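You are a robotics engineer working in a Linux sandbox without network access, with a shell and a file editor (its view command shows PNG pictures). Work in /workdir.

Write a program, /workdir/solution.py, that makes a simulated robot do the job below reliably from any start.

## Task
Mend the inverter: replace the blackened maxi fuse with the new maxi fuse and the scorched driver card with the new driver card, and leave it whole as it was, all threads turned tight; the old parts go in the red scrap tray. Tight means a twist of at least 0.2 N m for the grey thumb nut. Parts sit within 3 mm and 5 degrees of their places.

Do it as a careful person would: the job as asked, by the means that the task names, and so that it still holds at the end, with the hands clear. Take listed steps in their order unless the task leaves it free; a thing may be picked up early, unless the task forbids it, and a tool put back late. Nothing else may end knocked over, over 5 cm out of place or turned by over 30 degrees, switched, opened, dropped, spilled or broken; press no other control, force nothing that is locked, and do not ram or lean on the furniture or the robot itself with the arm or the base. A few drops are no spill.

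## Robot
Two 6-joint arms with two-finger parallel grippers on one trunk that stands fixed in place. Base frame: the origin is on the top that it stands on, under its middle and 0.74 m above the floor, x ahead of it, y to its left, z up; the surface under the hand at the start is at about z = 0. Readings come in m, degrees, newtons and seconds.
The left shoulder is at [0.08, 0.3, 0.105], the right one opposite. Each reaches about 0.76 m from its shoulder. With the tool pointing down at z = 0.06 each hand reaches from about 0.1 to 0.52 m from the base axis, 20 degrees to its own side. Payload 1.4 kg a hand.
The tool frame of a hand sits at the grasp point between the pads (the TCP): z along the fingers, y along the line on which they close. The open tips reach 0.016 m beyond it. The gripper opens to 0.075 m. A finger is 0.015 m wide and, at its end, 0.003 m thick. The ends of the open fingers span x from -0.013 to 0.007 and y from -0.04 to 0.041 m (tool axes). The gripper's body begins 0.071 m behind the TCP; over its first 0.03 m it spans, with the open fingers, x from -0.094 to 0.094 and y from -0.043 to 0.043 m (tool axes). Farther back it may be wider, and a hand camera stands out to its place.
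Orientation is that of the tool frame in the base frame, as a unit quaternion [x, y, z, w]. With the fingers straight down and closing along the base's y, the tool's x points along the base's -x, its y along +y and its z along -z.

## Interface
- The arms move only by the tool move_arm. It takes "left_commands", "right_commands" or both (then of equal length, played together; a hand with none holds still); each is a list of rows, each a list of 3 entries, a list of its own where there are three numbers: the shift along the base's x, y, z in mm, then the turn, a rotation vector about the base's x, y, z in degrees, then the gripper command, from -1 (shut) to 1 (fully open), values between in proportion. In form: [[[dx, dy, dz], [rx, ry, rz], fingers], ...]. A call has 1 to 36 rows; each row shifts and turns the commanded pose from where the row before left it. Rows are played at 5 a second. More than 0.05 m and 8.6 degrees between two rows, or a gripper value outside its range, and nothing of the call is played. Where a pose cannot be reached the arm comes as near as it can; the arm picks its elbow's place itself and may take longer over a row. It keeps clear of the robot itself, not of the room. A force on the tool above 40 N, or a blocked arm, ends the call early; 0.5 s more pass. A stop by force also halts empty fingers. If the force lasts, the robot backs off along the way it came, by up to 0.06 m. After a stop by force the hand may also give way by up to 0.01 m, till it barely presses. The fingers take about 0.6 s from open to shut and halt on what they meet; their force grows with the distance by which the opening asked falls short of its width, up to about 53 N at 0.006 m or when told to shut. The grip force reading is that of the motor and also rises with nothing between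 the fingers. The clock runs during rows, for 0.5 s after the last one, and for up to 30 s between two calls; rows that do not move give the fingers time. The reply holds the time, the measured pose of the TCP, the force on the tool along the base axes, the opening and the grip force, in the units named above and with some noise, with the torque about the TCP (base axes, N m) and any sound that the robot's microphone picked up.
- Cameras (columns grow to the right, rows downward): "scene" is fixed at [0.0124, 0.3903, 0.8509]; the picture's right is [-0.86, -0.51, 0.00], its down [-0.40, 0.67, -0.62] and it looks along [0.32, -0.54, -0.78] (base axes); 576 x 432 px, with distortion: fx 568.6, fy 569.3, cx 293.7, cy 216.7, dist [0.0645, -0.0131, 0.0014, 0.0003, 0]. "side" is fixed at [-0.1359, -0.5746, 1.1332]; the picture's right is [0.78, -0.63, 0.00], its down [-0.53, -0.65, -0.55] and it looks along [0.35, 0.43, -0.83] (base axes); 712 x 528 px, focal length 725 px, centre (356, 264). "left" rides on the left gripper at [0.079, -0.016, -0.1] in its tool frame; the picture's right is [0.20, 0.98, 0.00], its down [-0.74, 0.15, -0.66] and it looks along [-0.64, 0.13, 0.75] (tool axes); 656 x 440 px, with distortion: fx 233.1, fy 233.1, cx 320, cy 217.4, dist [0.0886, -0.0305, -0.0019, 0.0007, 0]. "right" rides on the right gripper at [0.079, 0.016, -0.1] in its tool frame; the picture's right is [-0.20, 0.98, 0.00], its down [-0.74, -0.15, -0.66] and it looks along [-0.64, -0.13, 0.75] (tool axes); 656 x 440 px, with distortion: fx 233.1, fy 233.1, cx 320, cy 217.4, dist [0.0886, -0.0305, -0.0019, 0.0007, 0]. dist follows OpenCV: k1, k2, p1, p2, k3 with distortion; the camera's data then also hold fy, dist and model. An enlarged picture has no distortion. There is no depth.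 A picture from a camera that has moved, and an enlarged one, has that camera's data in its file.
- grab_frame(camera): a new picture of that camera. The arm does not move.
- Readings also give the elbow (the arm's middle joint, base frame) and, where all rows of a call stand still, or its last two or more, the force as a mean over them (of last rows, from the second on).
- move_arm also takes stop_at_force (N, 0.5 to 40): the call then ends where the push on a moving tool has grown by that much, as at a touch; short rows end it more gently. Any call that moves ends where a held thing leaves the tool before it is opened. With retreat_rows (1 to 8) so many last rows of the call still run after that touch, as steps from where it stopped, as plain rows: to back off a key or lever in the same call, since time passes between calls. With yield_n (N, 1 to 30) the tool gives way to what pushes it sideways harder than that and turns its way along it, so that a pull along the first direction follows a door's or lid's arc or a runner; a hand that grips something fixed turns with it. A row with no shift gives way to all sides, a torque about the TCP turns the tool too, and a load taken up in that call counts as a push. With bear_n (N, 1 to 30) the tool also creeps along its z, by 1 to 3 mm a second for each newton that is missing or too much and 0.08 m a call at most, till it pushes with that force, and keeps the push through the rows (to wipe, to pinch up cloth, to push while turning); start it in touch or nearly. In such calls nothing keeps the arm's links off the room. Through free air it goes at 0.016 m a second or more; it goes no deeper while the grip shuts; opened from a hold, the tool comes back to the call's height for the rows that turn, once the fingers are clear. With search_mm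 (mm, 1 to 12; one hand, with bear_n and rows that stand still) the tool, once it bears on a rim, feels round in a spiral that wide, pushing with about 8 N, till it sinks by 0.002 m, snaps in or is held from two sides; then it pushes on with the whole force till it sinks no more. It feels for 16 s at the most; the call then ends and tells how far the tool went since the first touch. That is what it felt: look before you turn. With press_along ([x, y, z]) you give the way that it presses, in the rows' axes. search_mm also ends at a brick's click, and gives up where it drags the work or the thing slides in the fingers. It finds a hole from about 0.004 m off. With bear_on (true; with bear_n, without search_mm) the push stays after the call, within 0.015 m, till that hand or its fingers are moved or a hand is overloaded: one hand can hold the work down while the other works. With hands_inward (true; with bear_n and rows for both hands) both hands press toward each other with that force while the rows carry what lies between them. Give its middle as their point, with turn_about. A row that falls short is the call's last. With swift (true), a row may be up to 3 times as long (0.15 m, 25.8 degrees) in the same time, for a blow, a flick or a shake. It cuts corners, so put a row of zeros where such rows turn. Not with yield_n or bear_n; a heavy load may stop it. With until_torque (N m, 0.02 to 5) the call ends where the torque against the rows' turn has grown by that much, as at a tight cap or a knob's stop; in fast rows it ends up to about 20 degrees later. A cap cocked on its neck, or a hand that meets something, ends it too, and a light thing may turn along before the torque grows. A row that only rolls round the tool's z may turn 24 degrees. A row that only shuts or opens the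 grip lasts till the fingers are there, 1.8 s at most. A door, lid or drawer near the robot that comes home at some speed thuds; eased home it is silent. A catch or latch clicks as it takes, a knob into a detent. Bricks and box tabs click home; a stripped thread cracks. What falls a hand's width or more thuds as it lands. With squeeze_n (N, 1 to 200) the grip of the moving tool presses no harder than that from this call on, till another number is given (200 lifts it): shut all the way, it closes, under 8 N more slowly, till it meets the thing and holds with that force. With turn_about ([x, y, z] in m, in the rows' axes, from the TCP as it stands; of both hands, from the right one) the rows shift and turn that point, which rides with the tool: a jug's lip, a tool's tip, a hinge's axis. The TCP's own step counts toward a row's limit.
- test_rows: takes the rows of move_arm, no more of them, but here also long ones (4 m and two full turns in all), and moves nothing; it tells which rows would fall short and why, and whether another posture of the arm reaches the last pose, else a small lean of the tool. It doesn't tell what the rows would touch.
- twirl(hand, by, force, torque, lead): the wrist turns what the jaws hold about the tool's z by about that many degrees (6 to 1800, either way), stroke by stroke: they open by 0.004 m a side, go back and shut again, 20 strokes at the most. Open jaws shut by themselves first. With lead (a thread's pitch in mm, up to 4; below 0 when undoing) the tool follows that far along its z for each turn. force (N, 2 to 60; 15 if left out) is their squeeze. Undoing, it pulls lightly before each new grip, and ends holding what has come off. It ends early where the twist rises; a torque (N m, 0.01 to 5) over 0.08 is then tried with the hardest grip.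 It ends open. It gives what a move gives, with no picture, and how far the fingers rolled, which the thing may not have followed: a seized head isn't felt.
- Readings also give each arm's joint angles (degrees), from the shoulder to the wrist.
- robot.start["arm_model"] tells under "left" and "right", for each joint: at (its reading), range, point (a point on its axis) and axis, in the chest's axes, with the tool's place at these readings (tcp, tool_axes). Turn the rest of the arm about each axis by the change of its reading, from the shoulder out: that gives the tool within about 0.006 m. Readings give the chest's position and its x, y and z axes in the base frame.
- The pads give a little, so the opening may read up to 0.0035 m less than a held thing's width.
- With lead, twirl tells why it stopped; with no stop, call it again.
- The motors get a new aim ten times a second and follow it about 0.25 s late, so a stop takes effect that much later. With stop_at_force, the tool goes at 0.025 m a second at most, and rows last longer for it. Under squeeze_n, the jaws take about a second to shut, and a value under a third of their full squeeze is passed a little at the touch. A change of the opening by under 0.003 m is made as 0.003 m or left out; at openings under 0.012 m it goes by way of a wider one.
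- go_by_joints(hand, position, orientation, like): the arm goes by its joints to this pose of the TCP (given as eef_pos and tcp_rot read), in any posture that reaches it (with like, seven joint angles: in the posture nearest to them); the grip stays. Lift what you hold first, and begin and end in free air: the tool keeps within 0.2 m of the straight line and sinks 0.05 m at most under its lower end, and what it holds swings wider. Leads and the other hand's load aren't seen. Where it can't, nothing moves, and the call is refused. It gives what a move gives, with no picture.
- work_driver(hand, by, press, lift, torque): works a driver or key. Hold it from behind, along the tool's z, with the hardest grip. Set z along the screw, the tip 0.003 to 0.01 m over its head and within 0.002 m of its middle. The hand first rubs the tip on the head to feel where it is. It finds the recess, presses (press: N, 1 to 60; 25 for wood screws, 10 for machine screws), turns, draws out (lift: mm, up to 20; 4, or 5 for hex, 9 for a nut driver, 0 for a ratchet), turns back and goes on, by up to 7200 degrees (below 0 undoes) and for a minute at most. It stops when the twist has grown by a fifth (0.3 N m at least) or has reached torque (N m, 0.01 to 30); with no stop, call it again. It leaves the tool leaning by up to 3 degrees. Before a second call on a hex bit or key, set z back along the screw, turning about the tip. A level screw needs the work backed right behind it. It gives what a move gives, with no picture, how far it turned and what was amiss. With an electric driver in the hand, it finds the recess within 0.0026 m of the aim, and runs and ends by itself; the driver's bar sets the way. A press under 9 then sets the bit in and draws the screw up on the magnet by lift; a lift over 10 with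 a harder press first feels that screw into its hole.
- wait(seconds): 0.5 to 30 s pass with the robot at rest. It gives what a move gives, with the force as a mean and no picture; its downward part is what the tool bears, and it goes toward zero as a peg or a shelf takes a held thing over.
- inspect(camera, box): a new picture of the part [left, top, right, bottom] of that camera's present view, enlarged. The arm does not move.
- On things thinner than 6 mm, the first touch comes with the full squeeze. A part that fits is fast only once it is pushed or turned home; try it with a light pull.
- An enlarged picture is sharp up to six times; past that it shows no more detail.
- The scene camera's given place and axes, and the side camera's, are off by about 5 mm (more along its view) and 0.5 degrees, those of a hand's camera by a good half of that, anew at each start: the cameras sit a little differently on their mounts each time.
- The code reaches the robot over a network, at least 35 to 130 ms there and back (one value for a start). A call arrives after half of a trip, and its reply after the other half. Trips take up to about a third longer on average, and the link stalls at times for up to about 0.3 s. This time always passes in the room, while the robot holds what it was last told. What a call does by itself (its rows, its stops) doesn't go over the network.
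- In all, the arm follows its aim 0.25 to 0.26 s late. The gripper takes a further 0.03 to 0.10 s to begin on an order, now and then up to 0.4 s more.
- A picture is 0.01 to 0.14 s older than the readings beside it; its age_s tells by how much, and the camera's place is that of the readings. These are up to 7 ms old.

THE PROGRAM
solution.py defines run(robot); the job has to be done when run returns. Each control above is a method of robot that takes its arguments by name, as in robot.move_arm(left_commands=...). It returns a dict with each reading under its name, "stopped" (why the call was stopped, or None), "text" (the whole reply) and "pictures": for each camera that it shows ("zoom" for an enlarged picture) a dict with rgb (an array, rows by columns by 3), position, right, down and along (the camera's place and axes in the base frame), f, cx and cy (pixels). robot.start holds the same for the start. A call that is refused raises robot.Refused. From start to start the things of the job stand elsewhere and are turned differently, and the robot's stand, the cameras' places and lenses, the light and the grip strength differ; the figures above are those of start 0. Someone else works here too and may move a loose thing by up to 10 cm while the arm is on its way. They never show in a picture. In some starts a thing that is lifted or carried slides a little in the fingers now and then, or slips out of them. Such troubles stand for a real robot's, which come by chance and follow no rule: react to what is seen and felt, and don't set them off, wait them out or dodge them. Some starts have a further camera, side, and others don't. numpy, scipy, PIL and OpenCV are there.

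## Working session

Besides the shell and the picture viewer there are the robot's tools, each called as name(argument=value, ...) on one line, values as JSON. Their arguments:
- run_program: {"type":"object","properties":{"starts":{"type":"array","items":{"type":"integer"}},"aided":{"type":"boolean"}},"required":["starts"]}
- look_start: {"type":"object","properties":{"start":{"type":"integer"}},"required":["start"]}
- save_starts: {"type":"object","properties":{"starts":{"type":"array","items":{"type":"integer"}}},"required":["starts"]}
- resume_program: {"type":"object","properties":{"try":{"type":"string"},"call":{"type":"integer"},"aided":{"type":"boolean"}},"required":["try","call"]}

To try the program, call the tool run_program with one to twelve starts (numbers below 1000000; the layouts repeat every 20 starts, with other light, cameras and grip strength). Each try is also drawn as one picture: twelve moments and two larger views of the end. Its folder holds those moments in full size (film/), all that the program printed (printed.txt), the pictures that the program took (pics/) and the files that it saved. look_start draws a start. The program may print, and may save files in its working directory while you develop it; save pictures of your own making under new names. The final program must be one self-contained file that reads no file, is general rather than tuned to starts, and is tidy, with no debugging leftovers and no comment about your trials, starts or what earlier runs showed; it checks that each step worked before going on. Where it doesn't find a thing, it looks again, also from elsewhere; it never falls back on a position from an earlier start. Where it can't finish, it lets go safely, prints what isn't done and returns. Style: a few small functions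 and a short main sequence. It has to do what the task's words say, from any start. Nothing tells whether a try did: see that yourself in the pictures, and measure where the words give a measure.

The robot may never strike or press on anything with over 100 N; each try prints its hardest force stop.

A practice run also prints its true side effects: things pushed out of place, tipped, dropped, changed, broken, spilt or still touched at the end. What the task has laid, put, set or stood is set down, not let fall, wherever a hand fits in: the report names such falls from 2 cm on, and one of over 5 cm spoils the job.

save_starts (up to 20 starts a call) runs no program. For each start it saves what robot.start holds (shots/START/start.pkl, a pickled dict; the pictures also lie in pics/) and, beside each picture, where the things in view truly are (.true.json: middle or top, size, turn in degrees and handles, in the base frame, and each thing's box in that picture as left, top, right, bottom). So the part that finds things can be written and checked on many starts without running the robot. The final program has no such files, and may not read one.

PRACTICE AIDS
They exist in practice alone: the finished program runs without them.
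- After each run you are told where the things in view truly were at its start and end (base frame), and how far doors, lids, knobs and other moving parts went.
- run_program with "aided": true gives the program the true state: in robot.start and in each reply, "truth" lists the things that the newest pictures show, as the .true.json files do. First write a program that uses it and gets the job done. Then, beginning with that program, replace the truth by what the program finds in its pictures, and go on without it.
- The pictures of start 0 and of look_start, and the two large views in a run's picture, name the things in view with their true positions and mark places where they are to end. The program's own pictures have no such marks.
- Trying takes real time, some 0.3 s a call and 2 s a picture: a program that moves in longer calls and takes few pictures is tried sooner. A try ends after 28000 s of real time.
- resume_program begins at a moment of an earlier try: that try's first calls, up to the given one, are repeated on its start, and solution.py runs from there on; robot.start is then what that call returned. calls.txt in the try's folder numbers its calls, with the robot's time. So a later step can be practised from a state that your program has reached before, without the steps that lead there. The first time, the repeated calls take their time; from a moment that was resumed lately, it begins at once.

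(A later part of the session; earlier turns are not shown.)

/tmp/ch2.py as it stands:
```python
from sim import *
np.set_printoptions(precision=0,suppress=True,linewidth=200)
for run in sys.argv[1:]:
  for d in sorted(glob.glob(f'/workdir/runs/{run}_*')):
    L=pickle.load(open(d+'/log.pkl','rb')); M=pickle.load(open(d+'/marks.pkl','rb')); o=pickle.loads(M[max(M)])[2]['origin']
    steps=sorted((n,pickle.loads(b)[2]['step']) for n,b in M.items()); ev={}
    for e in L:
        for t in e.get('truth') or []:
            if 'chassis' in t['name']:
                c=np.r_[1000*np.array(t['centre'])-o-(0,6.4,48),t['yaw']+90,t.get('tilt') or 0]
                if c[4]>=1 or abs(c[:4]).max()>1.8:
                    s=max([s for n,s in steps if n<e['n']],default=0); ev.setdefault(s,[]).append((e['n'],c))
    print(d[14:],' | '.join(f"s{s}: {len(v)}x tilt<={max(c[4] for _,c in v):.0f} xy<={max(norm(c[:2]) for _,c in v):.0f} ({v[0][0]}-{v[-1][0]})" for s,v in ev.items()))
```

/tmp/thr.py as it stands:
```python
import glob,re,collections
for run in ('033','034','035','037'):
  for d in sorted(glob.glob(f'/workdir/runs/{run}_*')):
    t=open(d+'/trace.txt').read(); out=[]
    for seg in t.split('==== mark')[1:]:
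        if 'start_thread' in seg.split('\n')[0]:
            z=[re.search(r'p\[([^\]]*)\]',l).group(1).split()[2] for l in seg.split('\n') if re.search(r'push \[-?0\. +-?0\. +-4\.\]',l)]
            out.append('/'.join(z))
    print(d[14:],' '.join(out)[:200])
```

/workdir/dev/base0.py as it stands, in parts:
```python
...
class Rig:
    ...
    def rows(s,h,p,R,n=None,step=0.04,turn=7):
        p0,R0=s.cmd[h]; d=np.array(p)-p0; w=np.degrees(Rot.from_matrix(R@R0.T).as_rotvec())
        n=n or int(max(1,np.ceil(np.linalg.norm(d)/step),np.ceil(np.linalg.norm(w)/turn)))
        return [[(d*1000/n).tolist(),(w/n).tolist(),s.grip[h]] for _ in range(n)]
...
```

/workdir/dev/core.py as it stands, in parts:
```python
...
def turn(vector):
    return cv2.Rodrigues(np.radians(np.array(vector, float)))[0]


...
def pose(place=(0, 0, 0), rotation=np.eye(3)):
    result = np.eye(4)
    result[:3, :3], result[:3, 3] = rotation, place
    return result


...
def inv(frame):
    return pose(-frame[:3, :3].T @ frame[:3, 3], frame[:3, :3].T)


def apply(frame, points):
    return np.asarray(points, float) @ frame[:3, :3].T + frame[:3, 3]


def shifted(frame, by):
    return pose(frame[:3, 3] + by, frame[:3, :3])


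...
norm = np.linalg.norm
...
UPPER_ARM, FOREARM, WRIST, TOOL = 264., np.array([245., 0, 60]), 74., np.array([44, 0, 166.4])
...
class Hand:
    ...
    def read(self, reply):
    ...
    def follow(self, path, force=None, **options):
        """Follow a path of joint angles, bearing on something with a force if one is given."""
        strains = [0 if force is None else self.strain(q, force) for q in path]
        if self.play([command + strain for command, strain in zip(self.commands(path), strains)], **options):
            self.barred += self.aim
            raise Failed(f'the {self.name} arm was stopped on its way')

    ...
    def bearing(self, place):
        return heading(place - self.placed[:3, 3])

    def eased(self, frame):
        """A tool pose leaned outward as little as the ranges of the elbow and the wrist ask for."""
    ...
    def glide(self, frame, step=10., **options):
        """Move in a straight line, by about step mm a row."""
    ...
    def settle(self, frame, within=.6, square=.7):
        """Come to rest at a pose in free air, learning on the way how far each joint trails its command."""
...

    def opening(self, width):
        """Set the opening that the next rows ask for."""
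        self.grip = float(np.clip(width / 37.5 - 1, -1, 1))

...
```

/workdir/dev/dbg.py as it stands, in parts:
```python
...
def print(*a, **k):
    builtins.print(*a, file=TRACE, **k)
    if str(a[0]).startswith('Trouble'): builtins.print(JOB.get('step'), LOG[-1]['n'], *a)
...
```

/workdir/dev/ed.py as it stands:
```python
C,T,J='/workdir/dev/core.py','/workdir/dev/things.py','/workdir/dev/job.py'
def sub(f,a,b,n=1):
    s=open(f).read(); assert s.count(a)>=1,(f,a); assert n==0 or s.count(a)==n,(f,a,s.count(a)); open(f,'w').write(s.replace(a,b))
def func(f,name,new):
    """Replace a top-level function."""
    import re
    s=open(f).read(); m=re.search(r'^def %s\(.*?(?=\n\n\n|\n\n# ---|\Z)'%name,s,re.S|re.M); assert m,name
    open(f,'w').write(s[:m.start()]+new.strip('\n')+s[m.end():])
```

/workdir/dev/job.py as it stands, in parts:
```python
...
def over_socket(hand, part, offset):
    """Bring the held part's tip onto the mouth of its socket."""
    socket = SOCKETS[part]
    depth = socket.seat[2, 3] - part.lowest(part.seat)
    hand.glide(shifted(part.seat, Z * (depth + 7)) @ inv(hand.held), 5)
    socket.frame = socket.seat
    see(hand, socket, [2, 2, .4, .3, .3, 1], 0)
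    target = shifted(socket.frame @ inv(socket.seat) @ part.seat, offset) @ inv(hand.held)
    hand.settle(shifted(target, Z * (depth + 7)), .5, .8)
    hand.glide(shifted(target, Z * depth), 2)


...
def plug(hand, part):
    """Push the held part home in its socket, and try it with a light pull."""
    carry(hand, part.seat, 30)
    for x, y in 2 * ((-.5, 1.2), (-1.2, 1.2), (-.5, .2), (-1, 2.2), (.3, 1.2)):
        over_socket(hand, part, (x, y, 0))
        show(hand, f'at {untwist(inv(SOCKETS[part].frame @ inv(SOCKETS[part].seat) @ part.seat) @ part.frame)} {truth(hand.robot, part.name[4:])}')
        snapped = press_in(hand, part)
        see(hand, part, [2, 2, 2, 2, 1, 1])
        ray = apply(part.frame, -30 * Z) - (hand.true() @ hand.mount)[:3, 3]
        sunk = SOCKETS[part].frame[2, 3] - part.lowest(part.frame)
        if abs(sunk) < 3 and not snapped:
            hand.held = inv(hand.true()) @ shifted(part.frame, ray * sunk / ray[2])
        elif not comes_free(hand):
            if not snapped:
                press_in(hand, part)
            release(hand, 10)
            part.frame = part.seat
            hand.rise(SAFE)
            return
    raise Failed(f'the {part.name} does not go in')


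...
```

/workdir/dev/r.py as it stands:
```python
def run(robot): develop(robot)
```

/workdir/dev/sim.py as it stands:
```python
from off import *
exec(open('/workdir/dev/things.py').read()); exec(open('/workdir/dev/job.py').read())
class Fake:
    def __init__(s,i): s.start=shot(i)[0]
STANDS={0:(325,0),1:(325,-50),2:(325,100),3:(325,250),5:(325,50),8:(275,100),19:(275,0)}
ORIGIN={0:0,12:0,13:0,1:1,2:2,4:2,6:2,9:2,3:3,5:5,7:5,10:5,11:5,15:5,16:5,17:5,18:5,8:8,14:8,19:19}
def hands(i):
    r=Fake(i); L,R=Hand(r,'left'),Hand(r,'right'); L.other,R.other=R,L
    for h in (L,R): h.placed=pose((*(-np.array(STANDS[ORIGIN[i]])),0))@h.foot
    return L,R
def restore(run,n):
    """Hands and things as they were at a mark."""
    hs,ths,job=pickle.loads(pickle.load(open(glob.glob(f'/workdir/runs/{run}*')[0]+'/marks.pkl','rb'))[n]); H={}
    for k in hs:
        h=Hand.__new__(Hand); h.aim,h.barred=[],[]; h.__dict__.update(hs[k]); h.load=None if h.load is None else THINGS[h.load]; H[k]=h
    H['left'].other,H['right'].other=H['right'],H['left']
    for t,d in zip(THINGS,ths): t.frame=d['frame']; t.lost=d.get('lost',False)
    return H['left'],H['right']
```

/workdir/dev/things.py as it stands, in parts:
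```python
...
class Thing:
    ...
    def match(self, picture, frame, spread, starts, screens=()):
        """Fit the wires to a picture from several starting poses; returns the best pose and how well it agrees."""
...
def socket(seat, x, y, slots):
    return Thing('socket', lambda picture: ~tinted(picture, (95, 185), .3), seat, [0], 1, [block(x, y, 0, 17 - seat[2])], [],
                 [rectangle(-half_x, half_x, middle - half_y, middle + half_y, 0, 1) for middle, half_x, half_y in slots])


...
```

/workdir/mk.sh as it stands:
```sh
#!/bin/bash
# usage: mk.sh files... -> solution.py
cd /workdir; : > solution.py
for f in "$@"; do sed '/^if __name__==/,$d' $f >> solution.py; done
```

```bash
cd /workdir && for r in 121 116 120 122; do echo == $r; awk '/step 9/{f=1} /step 10/{f=0} f' runs/038_start$r/trace.txt | grep -E "^[0-9]+ (at|in) \[" | awk '$2=="at"{printf "\n"; n=0} {n++; if(n<=3){s=$0; sub(/ l p.*/,"",s); gsub(/ +/," ",s); gsub(/\.0/,"",s); printf "%s | ", s}}' | cut -c1-220; echo; done; for r in 125 102 103; do echo == $r; awk '/step 11/{f=1} /step 12/{f=0} f' runs/038_start$r/trace.txt | grep -E "^[0-9]+ (at|in) \[" | awk '$2=="at"{printf "\n"; n=0} {n++; if(n<=3){s=$0; sub(/ l p.*/,"",s); gsub(/ +/," ",s); gsub(/\.0/,"",s); printf "%s | ", s}}' | cut -c1-220; echo; done
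```

```text
== 121

545 at [-1.4 2.5 13.4 0.3 0.2 0.1] [[-25, 32, 50, -89, 2]] | 546 in [-2.8 1.4 12.3 0.2 0.2 0.3] [[-25, 32, 50, -89, 2]] | 547 in [-3.1 1.3 11.5 0.3 0.3 0.2] [[-25, 32, 50, -89, 2]] | 
559 at [-0.4 -2.2 15.2 -0.7 -0.6 0. ] [[-23, 26, 52, -90, 1]] | 560 in [-1.6 -3.7 11.7 -0. -0.3 0.3] [[-24, 27, 49, -90, 1]] | 561 in [-2.4 -4.1 10.8 0.1 -0.2 0.1] [[-24, 27, 49, -90, 1]] | 
573 at [ 2.1 -2.6 13.9 -0.6 -0.4 0.1] [[-20, 25, 50, -90, 1]] | 574 in [ 1.4 -4.4 11.1 -0.5 -0.5 0.4] [[-21, 26, 50, -90, 1]] | 575 in [ 0.9 -4.7 10.3 -0.4 -0.4 0.3] [[-21, 26, 50, -90, 1]] | 
587 at [ 2.4 -1.6 16.1 -1. -0.6 -0.1] [[-20, 26, 52, -90, 1]] | 588 in [ 1.3 -2.7 11.9 -0.5 -0.4 0.3] [[-21, 27, 50, -90, 1]] | 589 in [ 1. -2.8 10.8 -0.4 -0.3 0.3] [[-21, 27, 49, -90, 1]] | 
601 at [ 1.8 -0.9 14.6 -0.6 -0.2 -0.2] [[-21, 27, 52, -90, 1]] | 602 in [ 1.2 -3.1 11.1 -0.2 -0. 0.2] [[-21, 28, 49, -90, 0]] | 603 in [ 0.6 -3. 10.1 -0.2 0.1 0.2] [[-21, 28, 49, -90, 0]] | 
615 at [-0.5 2.5 14.6 -0.1 -0.1 -0.1] [[-24, 31, 50, -90, 2]] | 616 in [-1.6 0.2 12.1 -0.1 -0.3 -0.1] [[-24, 31, 50, -90, 2]] | 617 in [-2. 0.1 11.4 0. -0.2 -0.1] [[-24, 31, 50, -90, 2]] | 
625 at [-2.1 2.1 15.8 0.2 0. -0.1] [[-25, 31, 52, -89, 2]] | 626 in [-3.9 0.6 11.2 0.3 0.3 0.1] [[-27, 32, 50, -89, 2]] | 627 in [-4.5 0.1 10.2 0.4 0.4 -0.1] [[-27, 32, 50, -90, 2]] | 
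639 at [ 1. -1.2 15.7 -0.3 -0.4 -0.3] [[-22, 29, 53, -90, 1]] | 640 in [ 0.3 -2.2 10.8 0.1 -0.2 -0. ] [[-22, 29, 50, -90, 1]] | 641 in [-0.2 -2.2 9.6 0.1 0. -0. ] [[-22, 29, 50, -90, 1]] | 
652 at [-0.3 2.3 14.2 -0.2 -0.4 0. ] [[-23, 30, 50, -90, 1]] | 653 in [-2.1 0.4 10.9 0.4 -0.3 0.2] [[-24, 31, 49, -90, 1]] | 654 in [-2.3 -0.5 5. 0.4 -0.3 0.1] [[-24, 30, 43, -90, 1]] | 

== 116

571 at [-1.2 4.1 11.9 0.5 0.1 0.3] [[-25, 34, 50, -89, 2]] | 572 in [-2.1 1.7 11. 1.1 -0.1 0.5] [[-25, 34, 50, -89, 2]] | 573 in [-2.9 1.9 10.3 1.1 0.1 0.4] [[-25, 34, 50, -89, 2]] | 
585 at [ 1.5 -1.5 15.4 -0.4 -0.7 0.2] [[-22, 29, 53, -89, 1]] | 586 in [ 0.2 -1.6 11.6 -0.2 -0.4 0.6] [[-22, 30, 49, -89, 1]] | 587 in [-0.6 -2.2 10.9 -0.1 -0.3 0.4] [[-22, 30, 49, -89, 1]] | 
599 at [-0.3 -0.1 14.9 -0.1 -0.2 0.3] [[-24, 31, 51, -89, 2]] | 600 in [-2.6 0.3 12.6 0.1 0. 0.6] [[-25, 32, 50, -89, 2]] | 601 in [-3.7 0.3 11.7 0.2 0.1 0.5] [[-25, 32, 50, -89, 2]] | 
613 at [-3.1 3.7 12.7 0.4 0.3 -0.1] [[-26, 33, 50, -89, 2]] | 614 in [-3.6 1.2 11.1 1.1 0.2 0.3] [[-26, 33, 50, -89, 2]] | 615 in [-4.4 0.9 10.4 1.2 0.3 0.1] [[-26, 33, 50, -90, 2]] | 
627 at [-2.1 2.6 13. 0.5 0.6 0.1] [[-25, 32, 50, -89, 1]] | 628 in [-3.3 0.4 11.1 1. 0.5 0.4] [[-25, 32, 50, -89, 1]] | 629 in [-3.4 0.3 10.5 1.1 0.6 0.4] [[-25, 32, 50, -89, 1]] | 
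641 at [-0.6 2.1 14. 0.4 -0.1 0. ] [[-24, 30, 50, -90, 1]] | 642 in [-2.3 0.7 11. 0.9 0. 0.2] [[-25, 31, 49, -90, 1]] | 643 in [-1.9 -0.1 4.4 1.3 0.7 -0.1] [[-24, 30, 43, -90, 1]] | 

== 120

572 at [-1.4 3.1 13.7 0.3 0.1 0.1] [[-25, 33, 50, -89, 2]] | 573 in [-2.5 2.4 13.1 0.4 -0.1 0. ] [[-25, 33, 50, -89, 2]] | 574 in [-3. 2.1 12.6 0.5 -0. 0. ] [[-25, 33, 50, -89, 2]] | 
586 at [ 0.8 -1.7 15.1 -0.7 -0.8 0.1] [[-22, 28, 51, -90, 1]] | 587 in [-0.3 -3.2 12.5 -0.4 -0.7 -0. ] [[-23, 28, 50, -90, 1]] | 588 in [-0.9 -3.4 12. -0.4 -0.7 -0.1] [[-23, 28, 50, -90, 2]] | 
600 at [-1.3 1.6 12.8 0.4 0.1 0.2] [[-25, 32, 50, -89, 2]] | 601 in [-2.2 0.4 11.7 0.7 -0. 0.2] [[-25, 32, 50, -89, 2]] | 602 in [-2.5 0.5 11.1 0.7 -0. 0.2] [[-25, 32, 50, -89, 2]] | 
614 at [-1.9 3.4 13.8 0.1 0.1 -0.1] [[-25, 33, 50, -90, 1]] | 615 in [-3.4 1.9 11.8 0.2 0. -0.2] [[-26, 33, 50, -90, 1]] | 616 in [-3.7 2.2 11.1 0.3 0.1 -0.2] [[-26, 33, 50, -90, 1]] | 
628 at [ 0. 1.3 14. 0.1 0.1 -0.1] [[-24, 31, 51, -90, 1]] | 629 in [-0.9 -0.5 9.8 0.1 -0.2 -0.1] [[-24, 30, 47, -90, 1]] | 630 in [-1.1 -1.1 4.5 0.4 0.3 -0.1] [[-24, 30, 43, -90, 1]] | 

== 122

556 at [ 1.9 -0.3 13.5 -0. -0.3 0.2] [[-21, 29, 50, -89, 1]] | 557 in [ 0.2 -2.4 12.1 -0.2 -0.4 0.3] [[-21, 29, 50, -89, 1]] | 558 in [-0.2 -3.2 11.5 -0.3 -0.2 0.2] [[-21, 29, 50, -89, 1]] | 
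570 at [ 1.3 -1.1 14.5 -0.6 -0.8 0.3] [[-21, 30, 51, -89, 2]] | 571 in [-0.8 -1.6 12.4 -0.5 -0.8 0.9] [[-23, 31, 50, -88, 2]] | 572 in [-1.5 -2.1 11.4 -0.7 -0.6 1.2] [[-23, 31, 50, -88, 2]] | 
581 at [ 2.7 -2.7 13.7 -0.7 -0.6 0.3] [[-20, 29, 51, -89, 1]] | 582 in [ 1.1 -3.2 11.2 -0.6 -0.5 1. ] [[-21, 30, 50, -88, 1]] | 583 in [ 0.8 -3.9 10.5 -0.7 -0.4 1. ] [[-21, 30, 50, -88, 1]] | 
591 at [ 1.6 0.6 13.2 -0.3 -0.1 0.7] [[-21, 30, 49, -89, 1]] | 592 in [ 0.8 -1.9 11.3 -0.4 -0.4 1.1] [[-21, 30, 49, -88, 1]] | 593 in [ 0.2 -2.3 10.7 -0.4 -0.3 1.2] [[-21, 30, 49, -88, 1]] | 
605 at [ 2.7 -0.7 14.9 -0.6 -0.9 0.1] [[-21, 29, 52, -89, 1]] | 606 in [-1.4 -1.3 10.2 -0.5 -0.4 0.2] [[-24, 30, 48, -89, 1]] | 607 in [-1.9 -2.2 5.5 -0.7 -0.1 0. ] [[-24, 30, 44, -90, 1]] | 

== 125

740 at [-0.3 1.2 11.1 -0.2 -0.3 -0.1] [[-22, -24, 51, -90, 1]] | 741 in [-3.9 1.2 8.8 -0. -0.6 0.2] [[-24, -23, 49, -90, 1]] | 742 in [-4.7 1.2 8.2 -0. -0.4 0.2] [[-24, -23, 49, -90, 1]] | 
754 at [-2.4 1.7 7.8 0.3 0.1 -0.1] [[-24, -23, 49, -90, 1]] | 755 in [-3.9 0.4 7.3 0.2 -0.6 0.2] [[-24, -23, 49, -90, 1]] | 756 in [-4.6 0.1 6.8 0.2 -0.6 0.1] [[-24, -23, 49, -90, 1]] | 
766 at [ 0. -1.4 12.7 -0.5 -0.6 -0.1] [[-22, -27, 53, -90, 1]] | 767 in [-3.8 -0.5 8.1 0.1 -0.7 0.3] [[-25, -24, 49, -90, 1]] | 768 in [-5.2 -0.6 7.1 0.2 -0.5 0.2] [[-25, -24, 49, -90, 1]] | 
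779 at [-0.5 1.8 8.8 -0. -0.1 0.2] [[-22, -23, 50, -90, 1]] | 780 in [-1.8 0.6 6.7 0.1 -0.4 0.4] [[-22, -23, 48, -90, 0]] | 781 in [-2.3 0.2 5.9 0.1 -0.3 0.2] [[-22, -23, 48, -90, 0]] | 
793 at [ 1.5 0.5 10.3 -0.1 -0.2 -0.1] [[-20, -22, 50, -90, 1]] | 794 in [-1.5 3. 8.4 0.2 -0.7 0. ] [[-21, -21, 49, -90, 1]] | 795 in [-1.8 3. 7.9 0.2 -0.6 -0. ] [[-21, -21, 49, -90, 1]] | 
805 at [ 1.6 1.8 9.3 -0.2 -0.2 0. ] [[-20, -19, 50, -90, 1]] | 806 in [-0.3 6.1 7.6 -0.1 -0.8 0.1] [[-21, -18, 49, -90, 1]] | 807 in [-0.8 5.8 7.1 -0. -0.7 0.1] [[-21, -18, 49, -90, 1]] | 
819 at [-0.6 2. 9.7 0. -0.3 0.1] [[-22, -19, 50, -90, 1]] | 820 in [-3.4 5.8 7.2 0.1 -0.7 0. ] [[-23, -18, 49, -90, 1]] | 821 in [-4.5 5.7 6.4 0.1 -0.7 -0.1] [[-24, -18, 49, -90, 1]] | 
833 at [-0.2 0.2 8.4 -0. -0.4 0.1] [[-22, -24, 49, -90, 1]] | 834 in [-2.3 -0.7 5. 0.1 -1. 0.1] [[-22, -24, 47, -90, 1]] | 835 in [-2.7 -0.5 2.4 0.2 -0.8 0.1] [[-22, -24, 45, -90, 1]] | 

== 102

689 at [-1.1 1.1 9.3 -0.1 -0.1 0. ] [[-22, -23, 49, -90, 1]] | 690 in [-3.3 -0. 8.1 -0.1 -0.5 0.3] [[-22, -23, 48, -90, 1]] | 691 in [-4.4 -0.1 7.1 0.1 -0.3 0.1] [[-22, -23, 48, -90, 1]] | 
698 at [-2.8 3.3 9.2 0.2 0.3 -0. ] [[-24, -19, 49, -90, 0]] | 699 in [-4.6 4.6 7.5 0.2 0. -0.2] [[-24, -19, 49, -90, 0]] | 700 in [-5.7 3.8 6.9 0.2 0.2 -0.4] [[-24, -19, 49, -90, 0]] | 
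712 at [-2. 1.6 8.4 0.5 0.4 -0.1] [[-23, -21, 49, -90, 0]] | 713 in [-3. 1. 6.9 0.5 0.3 -0. ] [[-23, -21, 49, -90, 0]] | 714 in [-4. 0.9 6.3 0.6 0.4 -0.2] [[-23, -21, 49, -90, 0]] | 
723 at [-1.4 3. 8.2 0.2 -0.1 0. ] [[-23, -22, 49, -90, 1]] | 724 in [-2.8 1.7 7.7 0.2 -0.6 0.4] [[-23, -22, 49, -90, 1]] | 725 in [-4.4 1.3 6.8 0.2 -0.4 0.2] [[-23, -22, 49, -90, 1]] | 
735 at [ 2.5 -0.5 9.7 -0.4 -0.4 0. ] [[-18, -22, 50, -90, 1]] | 736 in [ 1.5 0.5 7.2 -0.2 -0.6 -0.4] [[-18, -21, 49, -90, 1]] | 737 in [ 0.6 0.5 6.2 -0. -0.4 -0.5] [[-18, -21, 49, -90, 1]] | 
747 at [-0.2 0.9 8.6 0.1 0. 0.1] [[-22, -22, 49, -90, 1]] | 748 in [-2.8 0.2 6.9 0.2 -0.4 -0. ] [[-23, -22, 49, -90, 1]] | 749 in [-3.8 0. 6.2 0.3 -0.1 0.1] [[-23, -22, 49, -90, 1]] | 
761 at [ 0.3 -1.1 9.7 -0.3 -0.4 -0.2] [[-20, -25, 50, -90, 1]] | 762 in [-1.8 -1.4 6.1 0.1 -0.4 -0.1] [[-22, -24, 47, -90, 0]] | 763 in [-2.9 -1.3 4.5 0.3 -0.1 -0.2] [[-22, -24, 47, -90, 0]] | 

== 103

722 at [-0.7 1.4 8.5 -0.3 -0.2 0.2] [[-21, -22, 48, -90, 1]] | 723 in [-1.5 1.4 7.9 -0.2 -0. 0.2] [[-21, -22, 48, -90, 1]] | 724 in [-1.7 0.9 7.6 -0.4 0.1 0.2] [[-21, -22, 48, -90, 1]] | 
730 at [-1.4 1. 9. -0.1 -0.2 0.1] [[-23, -22, 49, -90, 1]] | 731 in [-3.8 0.4 6.9 -0.3 -0.6 0.5] [[-23, -22, 48, -90, 1]] | 732 in [-4.2 0.2 6.1 -0.4 -0.5 0.5] [[-23, -22, 48, -90, 1]] | 
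739 at [-1.1 1.9 7.7 0.4 -0.1 0.3] [[-22, -21, 49, -89, 0]] | 740 in [-2.5 1.7 7.2 0.2 -0.3 0.9] [[-22, -21, 49, -89, 0]] | 741 in [-3.3 1.7 6.5 0.3 -0.2 0.9] [[-22, -21, 49, -89, 0]] | 
753 at [-1.5 1.9 8.2 -0.1 0.1 -0.2] [[-23, -22, 49, -90, 1]] | 754 in [-3.5 1.6 7.2 -0.1 -0.2 0.3] [[-23, -22, 49, -90, 1]] | 755 in [-3.6 1.5 7.1 -0.2 -0.1 0.3] [[-23, -22, 49, -90, 1]] | 
763 at [-0.4 0.7 7.9 0.1 0.3 -0.2] [[-22, -23, 49, -90, 0]] | 764 in [-2.1 -0.6 5.5 -0. -0.1 0.1] [[-22, -23, 47, -90, 0]] | 765 in [-2.6 -1.1 4.3 -0.2 0.2 0.1] [[-22, -24, 46, -90, 0]] | 
```

```bash
cd /workdir && sed -i "s/for run in ('033','034','035','037')/for run in ('037','038',)/" /tmp/thr.py && python3 /tmp/thr.py; python3 /tmp/ch2.py 038 2>&1 | tail -20 | cut -c1-200; sed -n 1,60p dev/core.py
```

```text
037_start102 
037_start103 106.5 107./106.4/106./105.6/105.8/101. 98.6/102.6/102.5/101.7/99.6/104.9 99.1/103.3/103.4/103.7/108./103.1 100.1/99.8/97.5/103.2/100.3/98.2 102./101.5/100.5/102./110.5/100.3 101./99.9/97.8/106.5/100.1
037_start105 105.6 106.2 108.8 100.7
037_start106 104.5 108.2 103.3 108.5
037_start108 111. 107.6 111.2 107.7
037_start109 108.2 103.8 106.7 109.8
037_start112 110.1 108.2 114.4 109.
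037_start113 106. 107.2 107.5 105.5
037_start114 106.9 105.5 105.3 108.9
037_start115 109.2 111.1 112.1 104.3
037_start116 107.1 108.3 112.1 102.6
037_start117 104.2 112.7 110.4 102.9/103.2/107.
038_start102 106.3 103.2 102.1 108.1
038_start103 109.5 105.1 106.7 104.
038_start116 105.2 102.3 105.1 102.1
038_start120 105.9 105.9 105.4 104.5
038_start121 108.2 107.9 103.9 106.8
038_start122 110.9 108.7 104.4 107.5
038_start123 107.9 105.9 103.8 105.1
038_start124 106. 107.1 107.9 105.3
038_start125 109. 106.4 104.7 101.3
038_start128 105.9 106.6 110.4 103.5
038_start134 106.4 105.3 104.4 102.5
038_start139 103.5 105.9 107.4 102.6
Traceback (most recent call last):
  File "/tmp/ch2.py", line 1, in <module>
    from sim import *
ModuleNotFoundError: No module named 'sim'
import contextlib
import functools
import itertools

import cv2
import numpy as np
from scipy.optimize import least_squares
from scipy.spatial import ConvexHull
from scipy.spatial.transform import Rotation

# ---------------------------------------------------------------- geometry (mm, degrees)

X, Y, Z = np.eye(3)


def turn(vector):
    return cv2.Rodrigues(np.radians(np.array(vector, float)))[0]


def angles(rotation):
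    return np.degrees(Rotation.from_matrix(rotation).as_rotvec())


def pose(place=(0, 0, 0), rotation=np.eye(3)):
    result = np.eye(4)
    result[:3, :3], result[:3, 3] = rotation, place
    return result


def twist(six):
    return pose(six[:3], turn(six[3:]))


def untwist(frame):
    return np.r_[frame[:3, 3], angles(frame[:3, :3])]


def inv(frame):
    return pose(-frame[:3, :3].T @ frame[:3, 3], frame[:3, :3].T)


def apply(frame, points):
    return np.asarray(points, float) @ frame[:3, :3].T + frame[:3, 3]


def shifted(frame, by):
    return pose(frame[:3, 3] + by, frame[:3, :3])


def tool(place, yaw=0, pitch=0):
    """Fingers down with the camera behind them, leaned forward by pitch, then headed along yaw."""
    return pose(place, turn(Z * yaw) @ turn(Y * (180 - pitch)))


def heading(vector):
    return np.degrees(np.arctan2(vector[1], vector[0]))


def slant(frame):
    return np.degrees(np.arccos(np.clip(frame[2, 2], -1, 1)))
```

```bash
cd /workdir && export PYTHONPATH=$PYTHONPATH:/workdir/dev && python3 /tmp/ch2.py 038 2>&1 | tail -14 | cut -c1-200; cat > /tmp/pl2.py <<'E'
import glob,re,sys,numpy as np
np.set_printoptions(precision=1,suppress=True)
out={9:[],11:[]}; ok={9:[],11:[]}
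for d in sorted(glob.glob(f'/workdir/runs/{sys.argv[1]}_*/trace.txt')):
    step=None;rows={9:[],11:[]};fin={}
    for l in open(d):
        m=re.match(r'==== mark \d+ step (\d+)',l)
        if m: step=int(m[1])
        m=re.match(r'\d+ (at|in) \[([^\]]*)\] \[\[([^\]]*)\]',l)
        if m:
            a=np.array(m[2].split(),float); t=np.array([float(x) for x in m[3].split(',')[:3]])
            if m[1]=='at': rows[step].append((a,t))
            else: fin[step]=t
    for s in rows:
        if rows[s] and fin[s][2]<43:
            b=[t[:2]-fin[s][:2]-a[:2] for a,t in rows[s]]
            out[s].append(np.mean(b,0)); ok[s].append(rows[s][-1][0][:3])
for s in out:
    o=np.array(out[s]); print(s,'true-minus-believed mean',o.mean(0),'sd',o.std(0),len(o)); print(' success at',np.array(ok[s]).mean(0),np.array(ok[s]).std(0)); print(np.array(ok[s])[:,:2].T)
E
python3 /tmp/pl2.py '03[3478]'
```

```text
038_start102 s5: 7x tilt<=2 xy<=2 (374-396)
038_start103 
038_start116 
038_start120 
038_start121 s3: 1x tilt<=1 xy<=1 (178-178) | s11: 1x tilt<=1 xy<=1 (781-781)
038_start122 
038_start123 
038_start124 s5: 1x tilt<=1 xy<=1 (384-384)
038_start125 
038_start128 
038_start134 
038_start139 
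9 true-minus-believed mean [ 0.4 -0.2] sd [0.4 0.8] 48
 success at [-0.1  0.5 13.6] [0.8 0.8 1. ]
[[-0.6 -0.1 -0.   0.6 -1.6  0.1  1.1 -1.1  1.6 -0.1  0.1  1.4 -0.4 -1.4
   0.2 -0.8  0.1 -0.7 -0.3 -0.8 -0.3  0.1  0.3 -0.7  0.5 -0.5 -1.2 -0.4
  -0.9  0.7 -0.1 -0.  -0.1 -0.5 -0.7 -0.7 -0.1 -0.8 -0.6  0.  -0.3  2.7
  -0.3  0.8  0.3 -0.2 -1.  -0.2]
 [-0.7  0.2  0.   0.9  0.5 -0.3 -0.9  0.3 -0.3  0.9  1.2 -1.1  0.8  0.7
   1.2  1.6 -0.4  1.5  2.1  1.3  0.5  0.2 -0.3  0.4 -0.1  0.8  0.2  1.3
   0.3  1.   1.8  0.   0.6  1.   0.5  0.7  0.5  0.6  2.1  1.3  2.3 -0.7
   0.2  0.2  0.6 -0.7  0.6  0.7]]
11 true-minus-believed mean [ 0.4 -0.5] sd [0.4 0.7] 45
 success at [-0.2  0.8  9.2] [0.6 0.9 0.9]
[[ 0.   0.1  1.2 -0.1  0.1 -0.7  1.4 -1.5  0.8 -0.9 -0.4 -0.3 -1.4  0.8
  -0.8 -0.1 -1.2 -0.5  1.2 -0.7  0.4 -0.4 -0.2 -0.6  0.4 -1.  -0.5 -1.2
  -0.2 -0.   0.7  0.2  0.1  0.3 -0.4  0.1 -0.4 -0.5 -0.4 -0.3 -0.4 -0.2
  -0.5 -0.3 -0.4]
 [ 1.5  1.9 -0.1  0.5 -0.1 -0.6 -1.2 -0.2 -0.1  0.   1.4  1.6  1.9  0.4
   1.   0.9  1.6  0.6  0.4  0.9  1.5  1.9  0.9  1.3  1.2  0.4  1.2  1.6
   0.1  1.2  2.1 -0.5  0.7 -1.1  0.7  0.8  1.9  0.   1.4  2.7  0.9  0.2
   1.4 -0.3  0.5]]
```

```bash
cd /workdir && export PYTHONPATH=$PYTHONPATH:/workdir/dev && cp dev/core.py /tmp/core_038.py && cp dev/job.py /tmp/job_038.py && cp dev/things.py /tmp/things_038.py && cat > /tmp/e1.py <<'E'
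from ed import *
sub(C,'''    def opening(self, width):
''','''    def dip(self, frame, height):
        """Come down on a pose from a height, by the shoulder alone: the other joints' friction would lead the tool aside."""
        frame, shoulder = self.eased(frame), self.placed[:3, 3]
        angle = np.degrees(height / norm(frame[:3, 3] - shoulder))
        across = turn(Z * self.bearing(apply(frame, -TOOL))) @ Y
        self.settle(pose(shoulder, turn(-across * angle)) @ shifted(frame, -shoulder), .5, .8)
        self.follow([self.q - self.slack + (0, down, 0, 0, 0, 0) for down in np.linspace(0, angle, 5)[1:]])

    def opening(self, width):
''')
sub(J,'''    target = shifted(socket.frame @ inv(socket.seat) @ part.seat, offset) @ inv(hand.held)
    hand.settle(shifted(target, Z * (depth + 7)), .5, .8)
    hand.glide(shifted(target, Z * depth), 2)
''','''    hand.dip(shifted(socket.frame @ inv(socket.seat) @ part.seat, (*offset, depth - 1)) @ inv(hand.held), 7)
''')
sub(J,'''    for x, y in 2 * ((-.5, 1.2), (-1.2, 1.2), (-.5, .2), (-1, 2.2), (.3, 1.2)):
        over_socket(hand, part, (x, y, 0))
''','''    for offset in 2 * ((-.4, .6), (-.4, 1.6), (-.4, -.4), (-1.2, .8), (.4, .8)):
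        over_socket(hand, part, offset)
''')
E
python3 /tmp/e1.py && sed -n 60,135p dev/core.py; python3 dev/fake.py 3 2>&1 | tail -c 300; cat dev/fake.py | head -50
```

```text
    return np.degrees(np.arccos(np.clip(frame[2, 2], -1, 1)))


def wrap(angle, period=360):
    return (angle + period / 2) % period - period / 2


norm = np.linalg.norm

# ---------------------------------------------------------------- the arm's kinematics

LOW = np.array([-148, -88, 27, -88, 2, -118.])  # the elbow keeps well short of straight
HIGH = np.array([173, 118, 175, 88, 178, 118.])
UPPER_ARM, FOREARM, WRIST, TOOL = 264., np.array([245., 0, 60]), 74., np.array([44, 0, 166.4])
DEAD_BAND = np.outer([-1, 1], [.38, .8, .65, .52, .6, .6])
PLAY = np.array([.17, .04, .03, .06, .1, .14])
STIFFNESS = np.radians([80, 80, 80, 10, 10, 10])
SAFE = 138
APEX = np.array([7., 0, 13])


def forward(side, q):
    """Tool pose in the frame of the arm's foot; side is 1 for the right arm and -1 for the left."""
    rotation = turn(Z * side * q[0])
    place = rotation @ (20 * X)
    for pitch, link in ((q[1], UPPER_ARM * Z), (q[2] - 90, FOREARM), (q[3], WRIST * X)):
        rotation = rotation @ turn(Y * pitch)
        place = place + rotation @ link
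    rotation = rotation @ turn(Z * side * (90 - q[4])) @ turn(X * side * q[5]) @ turn(Y * 90)
    return pose(place + rotation @ TOOL, rotation)


def inverse(side, frame):
    """Joint angles for a tool pose; beyond the arm's length the elbow is put outside its range."""
    wrist = apply(frame, -TOOL)
    yaw = heading(wrist)
    local = turn(-Z * yaw) @ frame[:3, :3]
    pitch = np.degrees(np.arctan2(-local[2, 2], local[0, 2]))
    bend = np.degrees(np.arcsin(np.clip(local[1, 2], -1, 1)))
    joint = np.array([norm(wrist[:2]) - 20, 0, wrist[2]]) - turn(Y * pitch) @ (WRIST * X)
    cosine = (UPPER_ARM ** 2 + joint @ joint - FOREARM @ FOREARM) / (2 * UPPER_ARM * norm(joint))
    shoulder = np.degrees(np.arctan2(joint[0], joint[2]) - np.arccos(np.clip(cosine, -1, 1)))
    fore = joint - turn(Y * shoulder) @ (UPPER_ARM * Z)
    slope = np.degrees(np.arctan2(FOREARM[2], FOREARM[0]) - np.arctan2(fore[2], fore[0]))
    rest = (turn(Y * pitch) @ turn(Z * bend)).T @ local
    elbow = slope - shoulder + 90 - 1000 * max(0, abs(cosine) - 1)
    return np.array([side * yaw, shoulder, elbow, wrap(pitch - slope), 90 - side * bend, side * heading(rest[1:, 1])])


def margin(q):
    return min((q - LOW).min(), (HIGH - q).min())

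# ---------------------------------------------------------------- pictures


class Picture:
    def __init__(self, data, gains=1):
        self.rgb = np.float32(data['rgb'] * gains)
        self.size = np.array(self.rgb.shape[1::-1])
        self.focal = np.array([data['f'], data.get('fy', data['f'])])
        self.centre = np.array([data['cx'], data['cy']])
        self.dist = np.array(data.get('dist', np.zeros(5)), float)
        axes = Rotation.from_matrix(np.array([data['right'], data['down'], data['along']]).T)
        self.frame = pose(1000 * np.array(data['position']), axes.as_matrix())

    def pixels(self, local):
        depth = np.maximum(local[..., 2], 1e-3)
        x, y = np.clip(local[..., 0] / depth, -3, 3), np.clip(local[..., 1] / depth, -3, 3)
        k1, k2, p1, p2 = self.dist[:4]
        r = np.minimum(x * x + y * y, 3)
        k = 1 + k1 * r + k2 * r * r
        return np.stack([x * k + 2 * p1 * x * y + p2 * (r + 2 * x * x),
                         y * k + 2 * p2 * x * y + p1 * (r + 2 * y * y)], -1) * self.focal + self.centre

    def project(self, points):
        return self.pixels(apply(inv(self.frame), points))
_off True 12 0.2s | lift_off True 12 0.2s | scrap True 26 0.7s | fit_new True 44 2.2s | scrap True 24 0.4s | fit_new True 43 1.7s | put_back True 15 0.2s | put_back True 16 0.2s | screw_on True 77 0.6s | screw_on True 77 0.6s | screw_on True 77 0.6s | screw_on True 77 0.6s | The inverter is mended.
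"""Kinematic smoke test of the job code: fake.py LAYOUT"""
from sim import *
import time
np.set_printoptions(precision=1,suppress=True,linewidth=200)
G=sys.modules['sim'].__dict__; i=int(sys.argv[1]); S,TH=shot(i); O=np.array([*STANDS[ORIGIN[i]],0.]); G['show']=lambda *a:None; G['truth']=lambda *a:None
class Robot:
    Refused=ValueError
    def __init__(s): s.start=S; s.r={k:v for k,v in S.items()}; s.n=0; s.block={'left':0,'right':0}
    def move_arm(s,**kw):
        s.n+=1; r=s.r=dict(s.r,stopped=None,text='heard: snap')
        for h in ('left','right'):
            for sh,ro,g in kw.get(h+'_commands',[]):
                r[h+'_eef_pos']=np.array(r[h+'_eef_pos'])+np.array(sh)/1000; r[h+'_tcp_rot']=(Rotation.from_rotvec(ro,degrees=True)*Rotation.from_quat(r[h+'_tcp_rot'])).as_quat()
                w=(g+1)*37.5; r[h+'_width']=max(w,s.block[h])/1000; r[h+'_finger_force']=50*(w<s.block[h]); r[h+'_ft_torque']=[0,0,.7*(H[h].place[2]<100.5)]; r[h+'_wrist_force']=[0,0,0]
                if w>s.block[h]: s.block[h]=0
        return r
    def go_by_joints(s,**kw): return s.r
    def grab_frame(s,camera,box=None): return {'pictures':{camera:S['pictures'][camera]}}
    inspect=grab_frame
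R=Robot(); H={}
def wrapf(obj,name,f):
    old=obj[name] if isinstance(obj,dict) else getattr(obj,name); new=lambda *a,**k:f(old,*a,**k)
    obj.__setitem__(name,new) if isinstance(obj,dict) else setattr(obj,name,new)
def init(old,h,*a): old(h,*a); H[h.name]=h; h.band=h.band*0
wrapf(Hand,'__init__',init); sys.modules['core'].DEAD_BAND*=0
Hand.locate=Hand.calibrate=lambda h:True; Hand.balance=lambda h:None
def jaws(old,h,w):
    if w in(20,21,23): R.block[h.name]=25
    if w==0 and not R.block[h.name]: R.block[h.name]=8
    old(h,w)
wrapf(Hand,'jaws',jaws)
def close(old,h,t,w,*a): R.block[h.name]=w-.8; old(h,t,w,*a)
wrapf(G,'close_on',close)
def free(old,h):
    was=h.true(); ok=h.load is None; ok and old(h); return ok
wrapf(G,'comes_free',free)
Thing.track=lambda t,p,f,*a,**k:(f,.9)
def lying(t,p,near,*a):
    n={FUSE:'new maxi fuse',CARD:'new driver card',TRAY:'red scrap tray'}.get(t)
    if n is None or hasattr(t,'was'): return t.frame,.9
    T=TH[n]; c=1000*np.array(T.get('centre',T.get('top')))-O; c[2]=ground(c)+t.height
    if norm((c-near)[:2])>40: return t.frame,0
    t.was=1; return t.laid(c,T['yaw']+(0 if t is TRAY else 90),t.tilts[0]),.9
Thing.lying=lying
def sight(old,hands,t):
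    n={FUSE:'new maxi fuse',CARD:'new driver card',TRAY:'red scrap tray'}.get(t)
    for k,p in enumerate(old(hands,t)):
        if k>1: break
    T=TH[n]; c=1000*np.array(T.get('centre',T.get('top')))-O; c[2]=ground(c)+t.height; yield c
wrapf(G,'sightings',sight)
```

```bash
cd /workdir && ./mk.sh dev/core.py dev/things.py dev/job.py dev/dbg.py dev/r.py && python3 -c "import ast;ast.parse(open('solution.py').read())"
```

```text
(no output)
```

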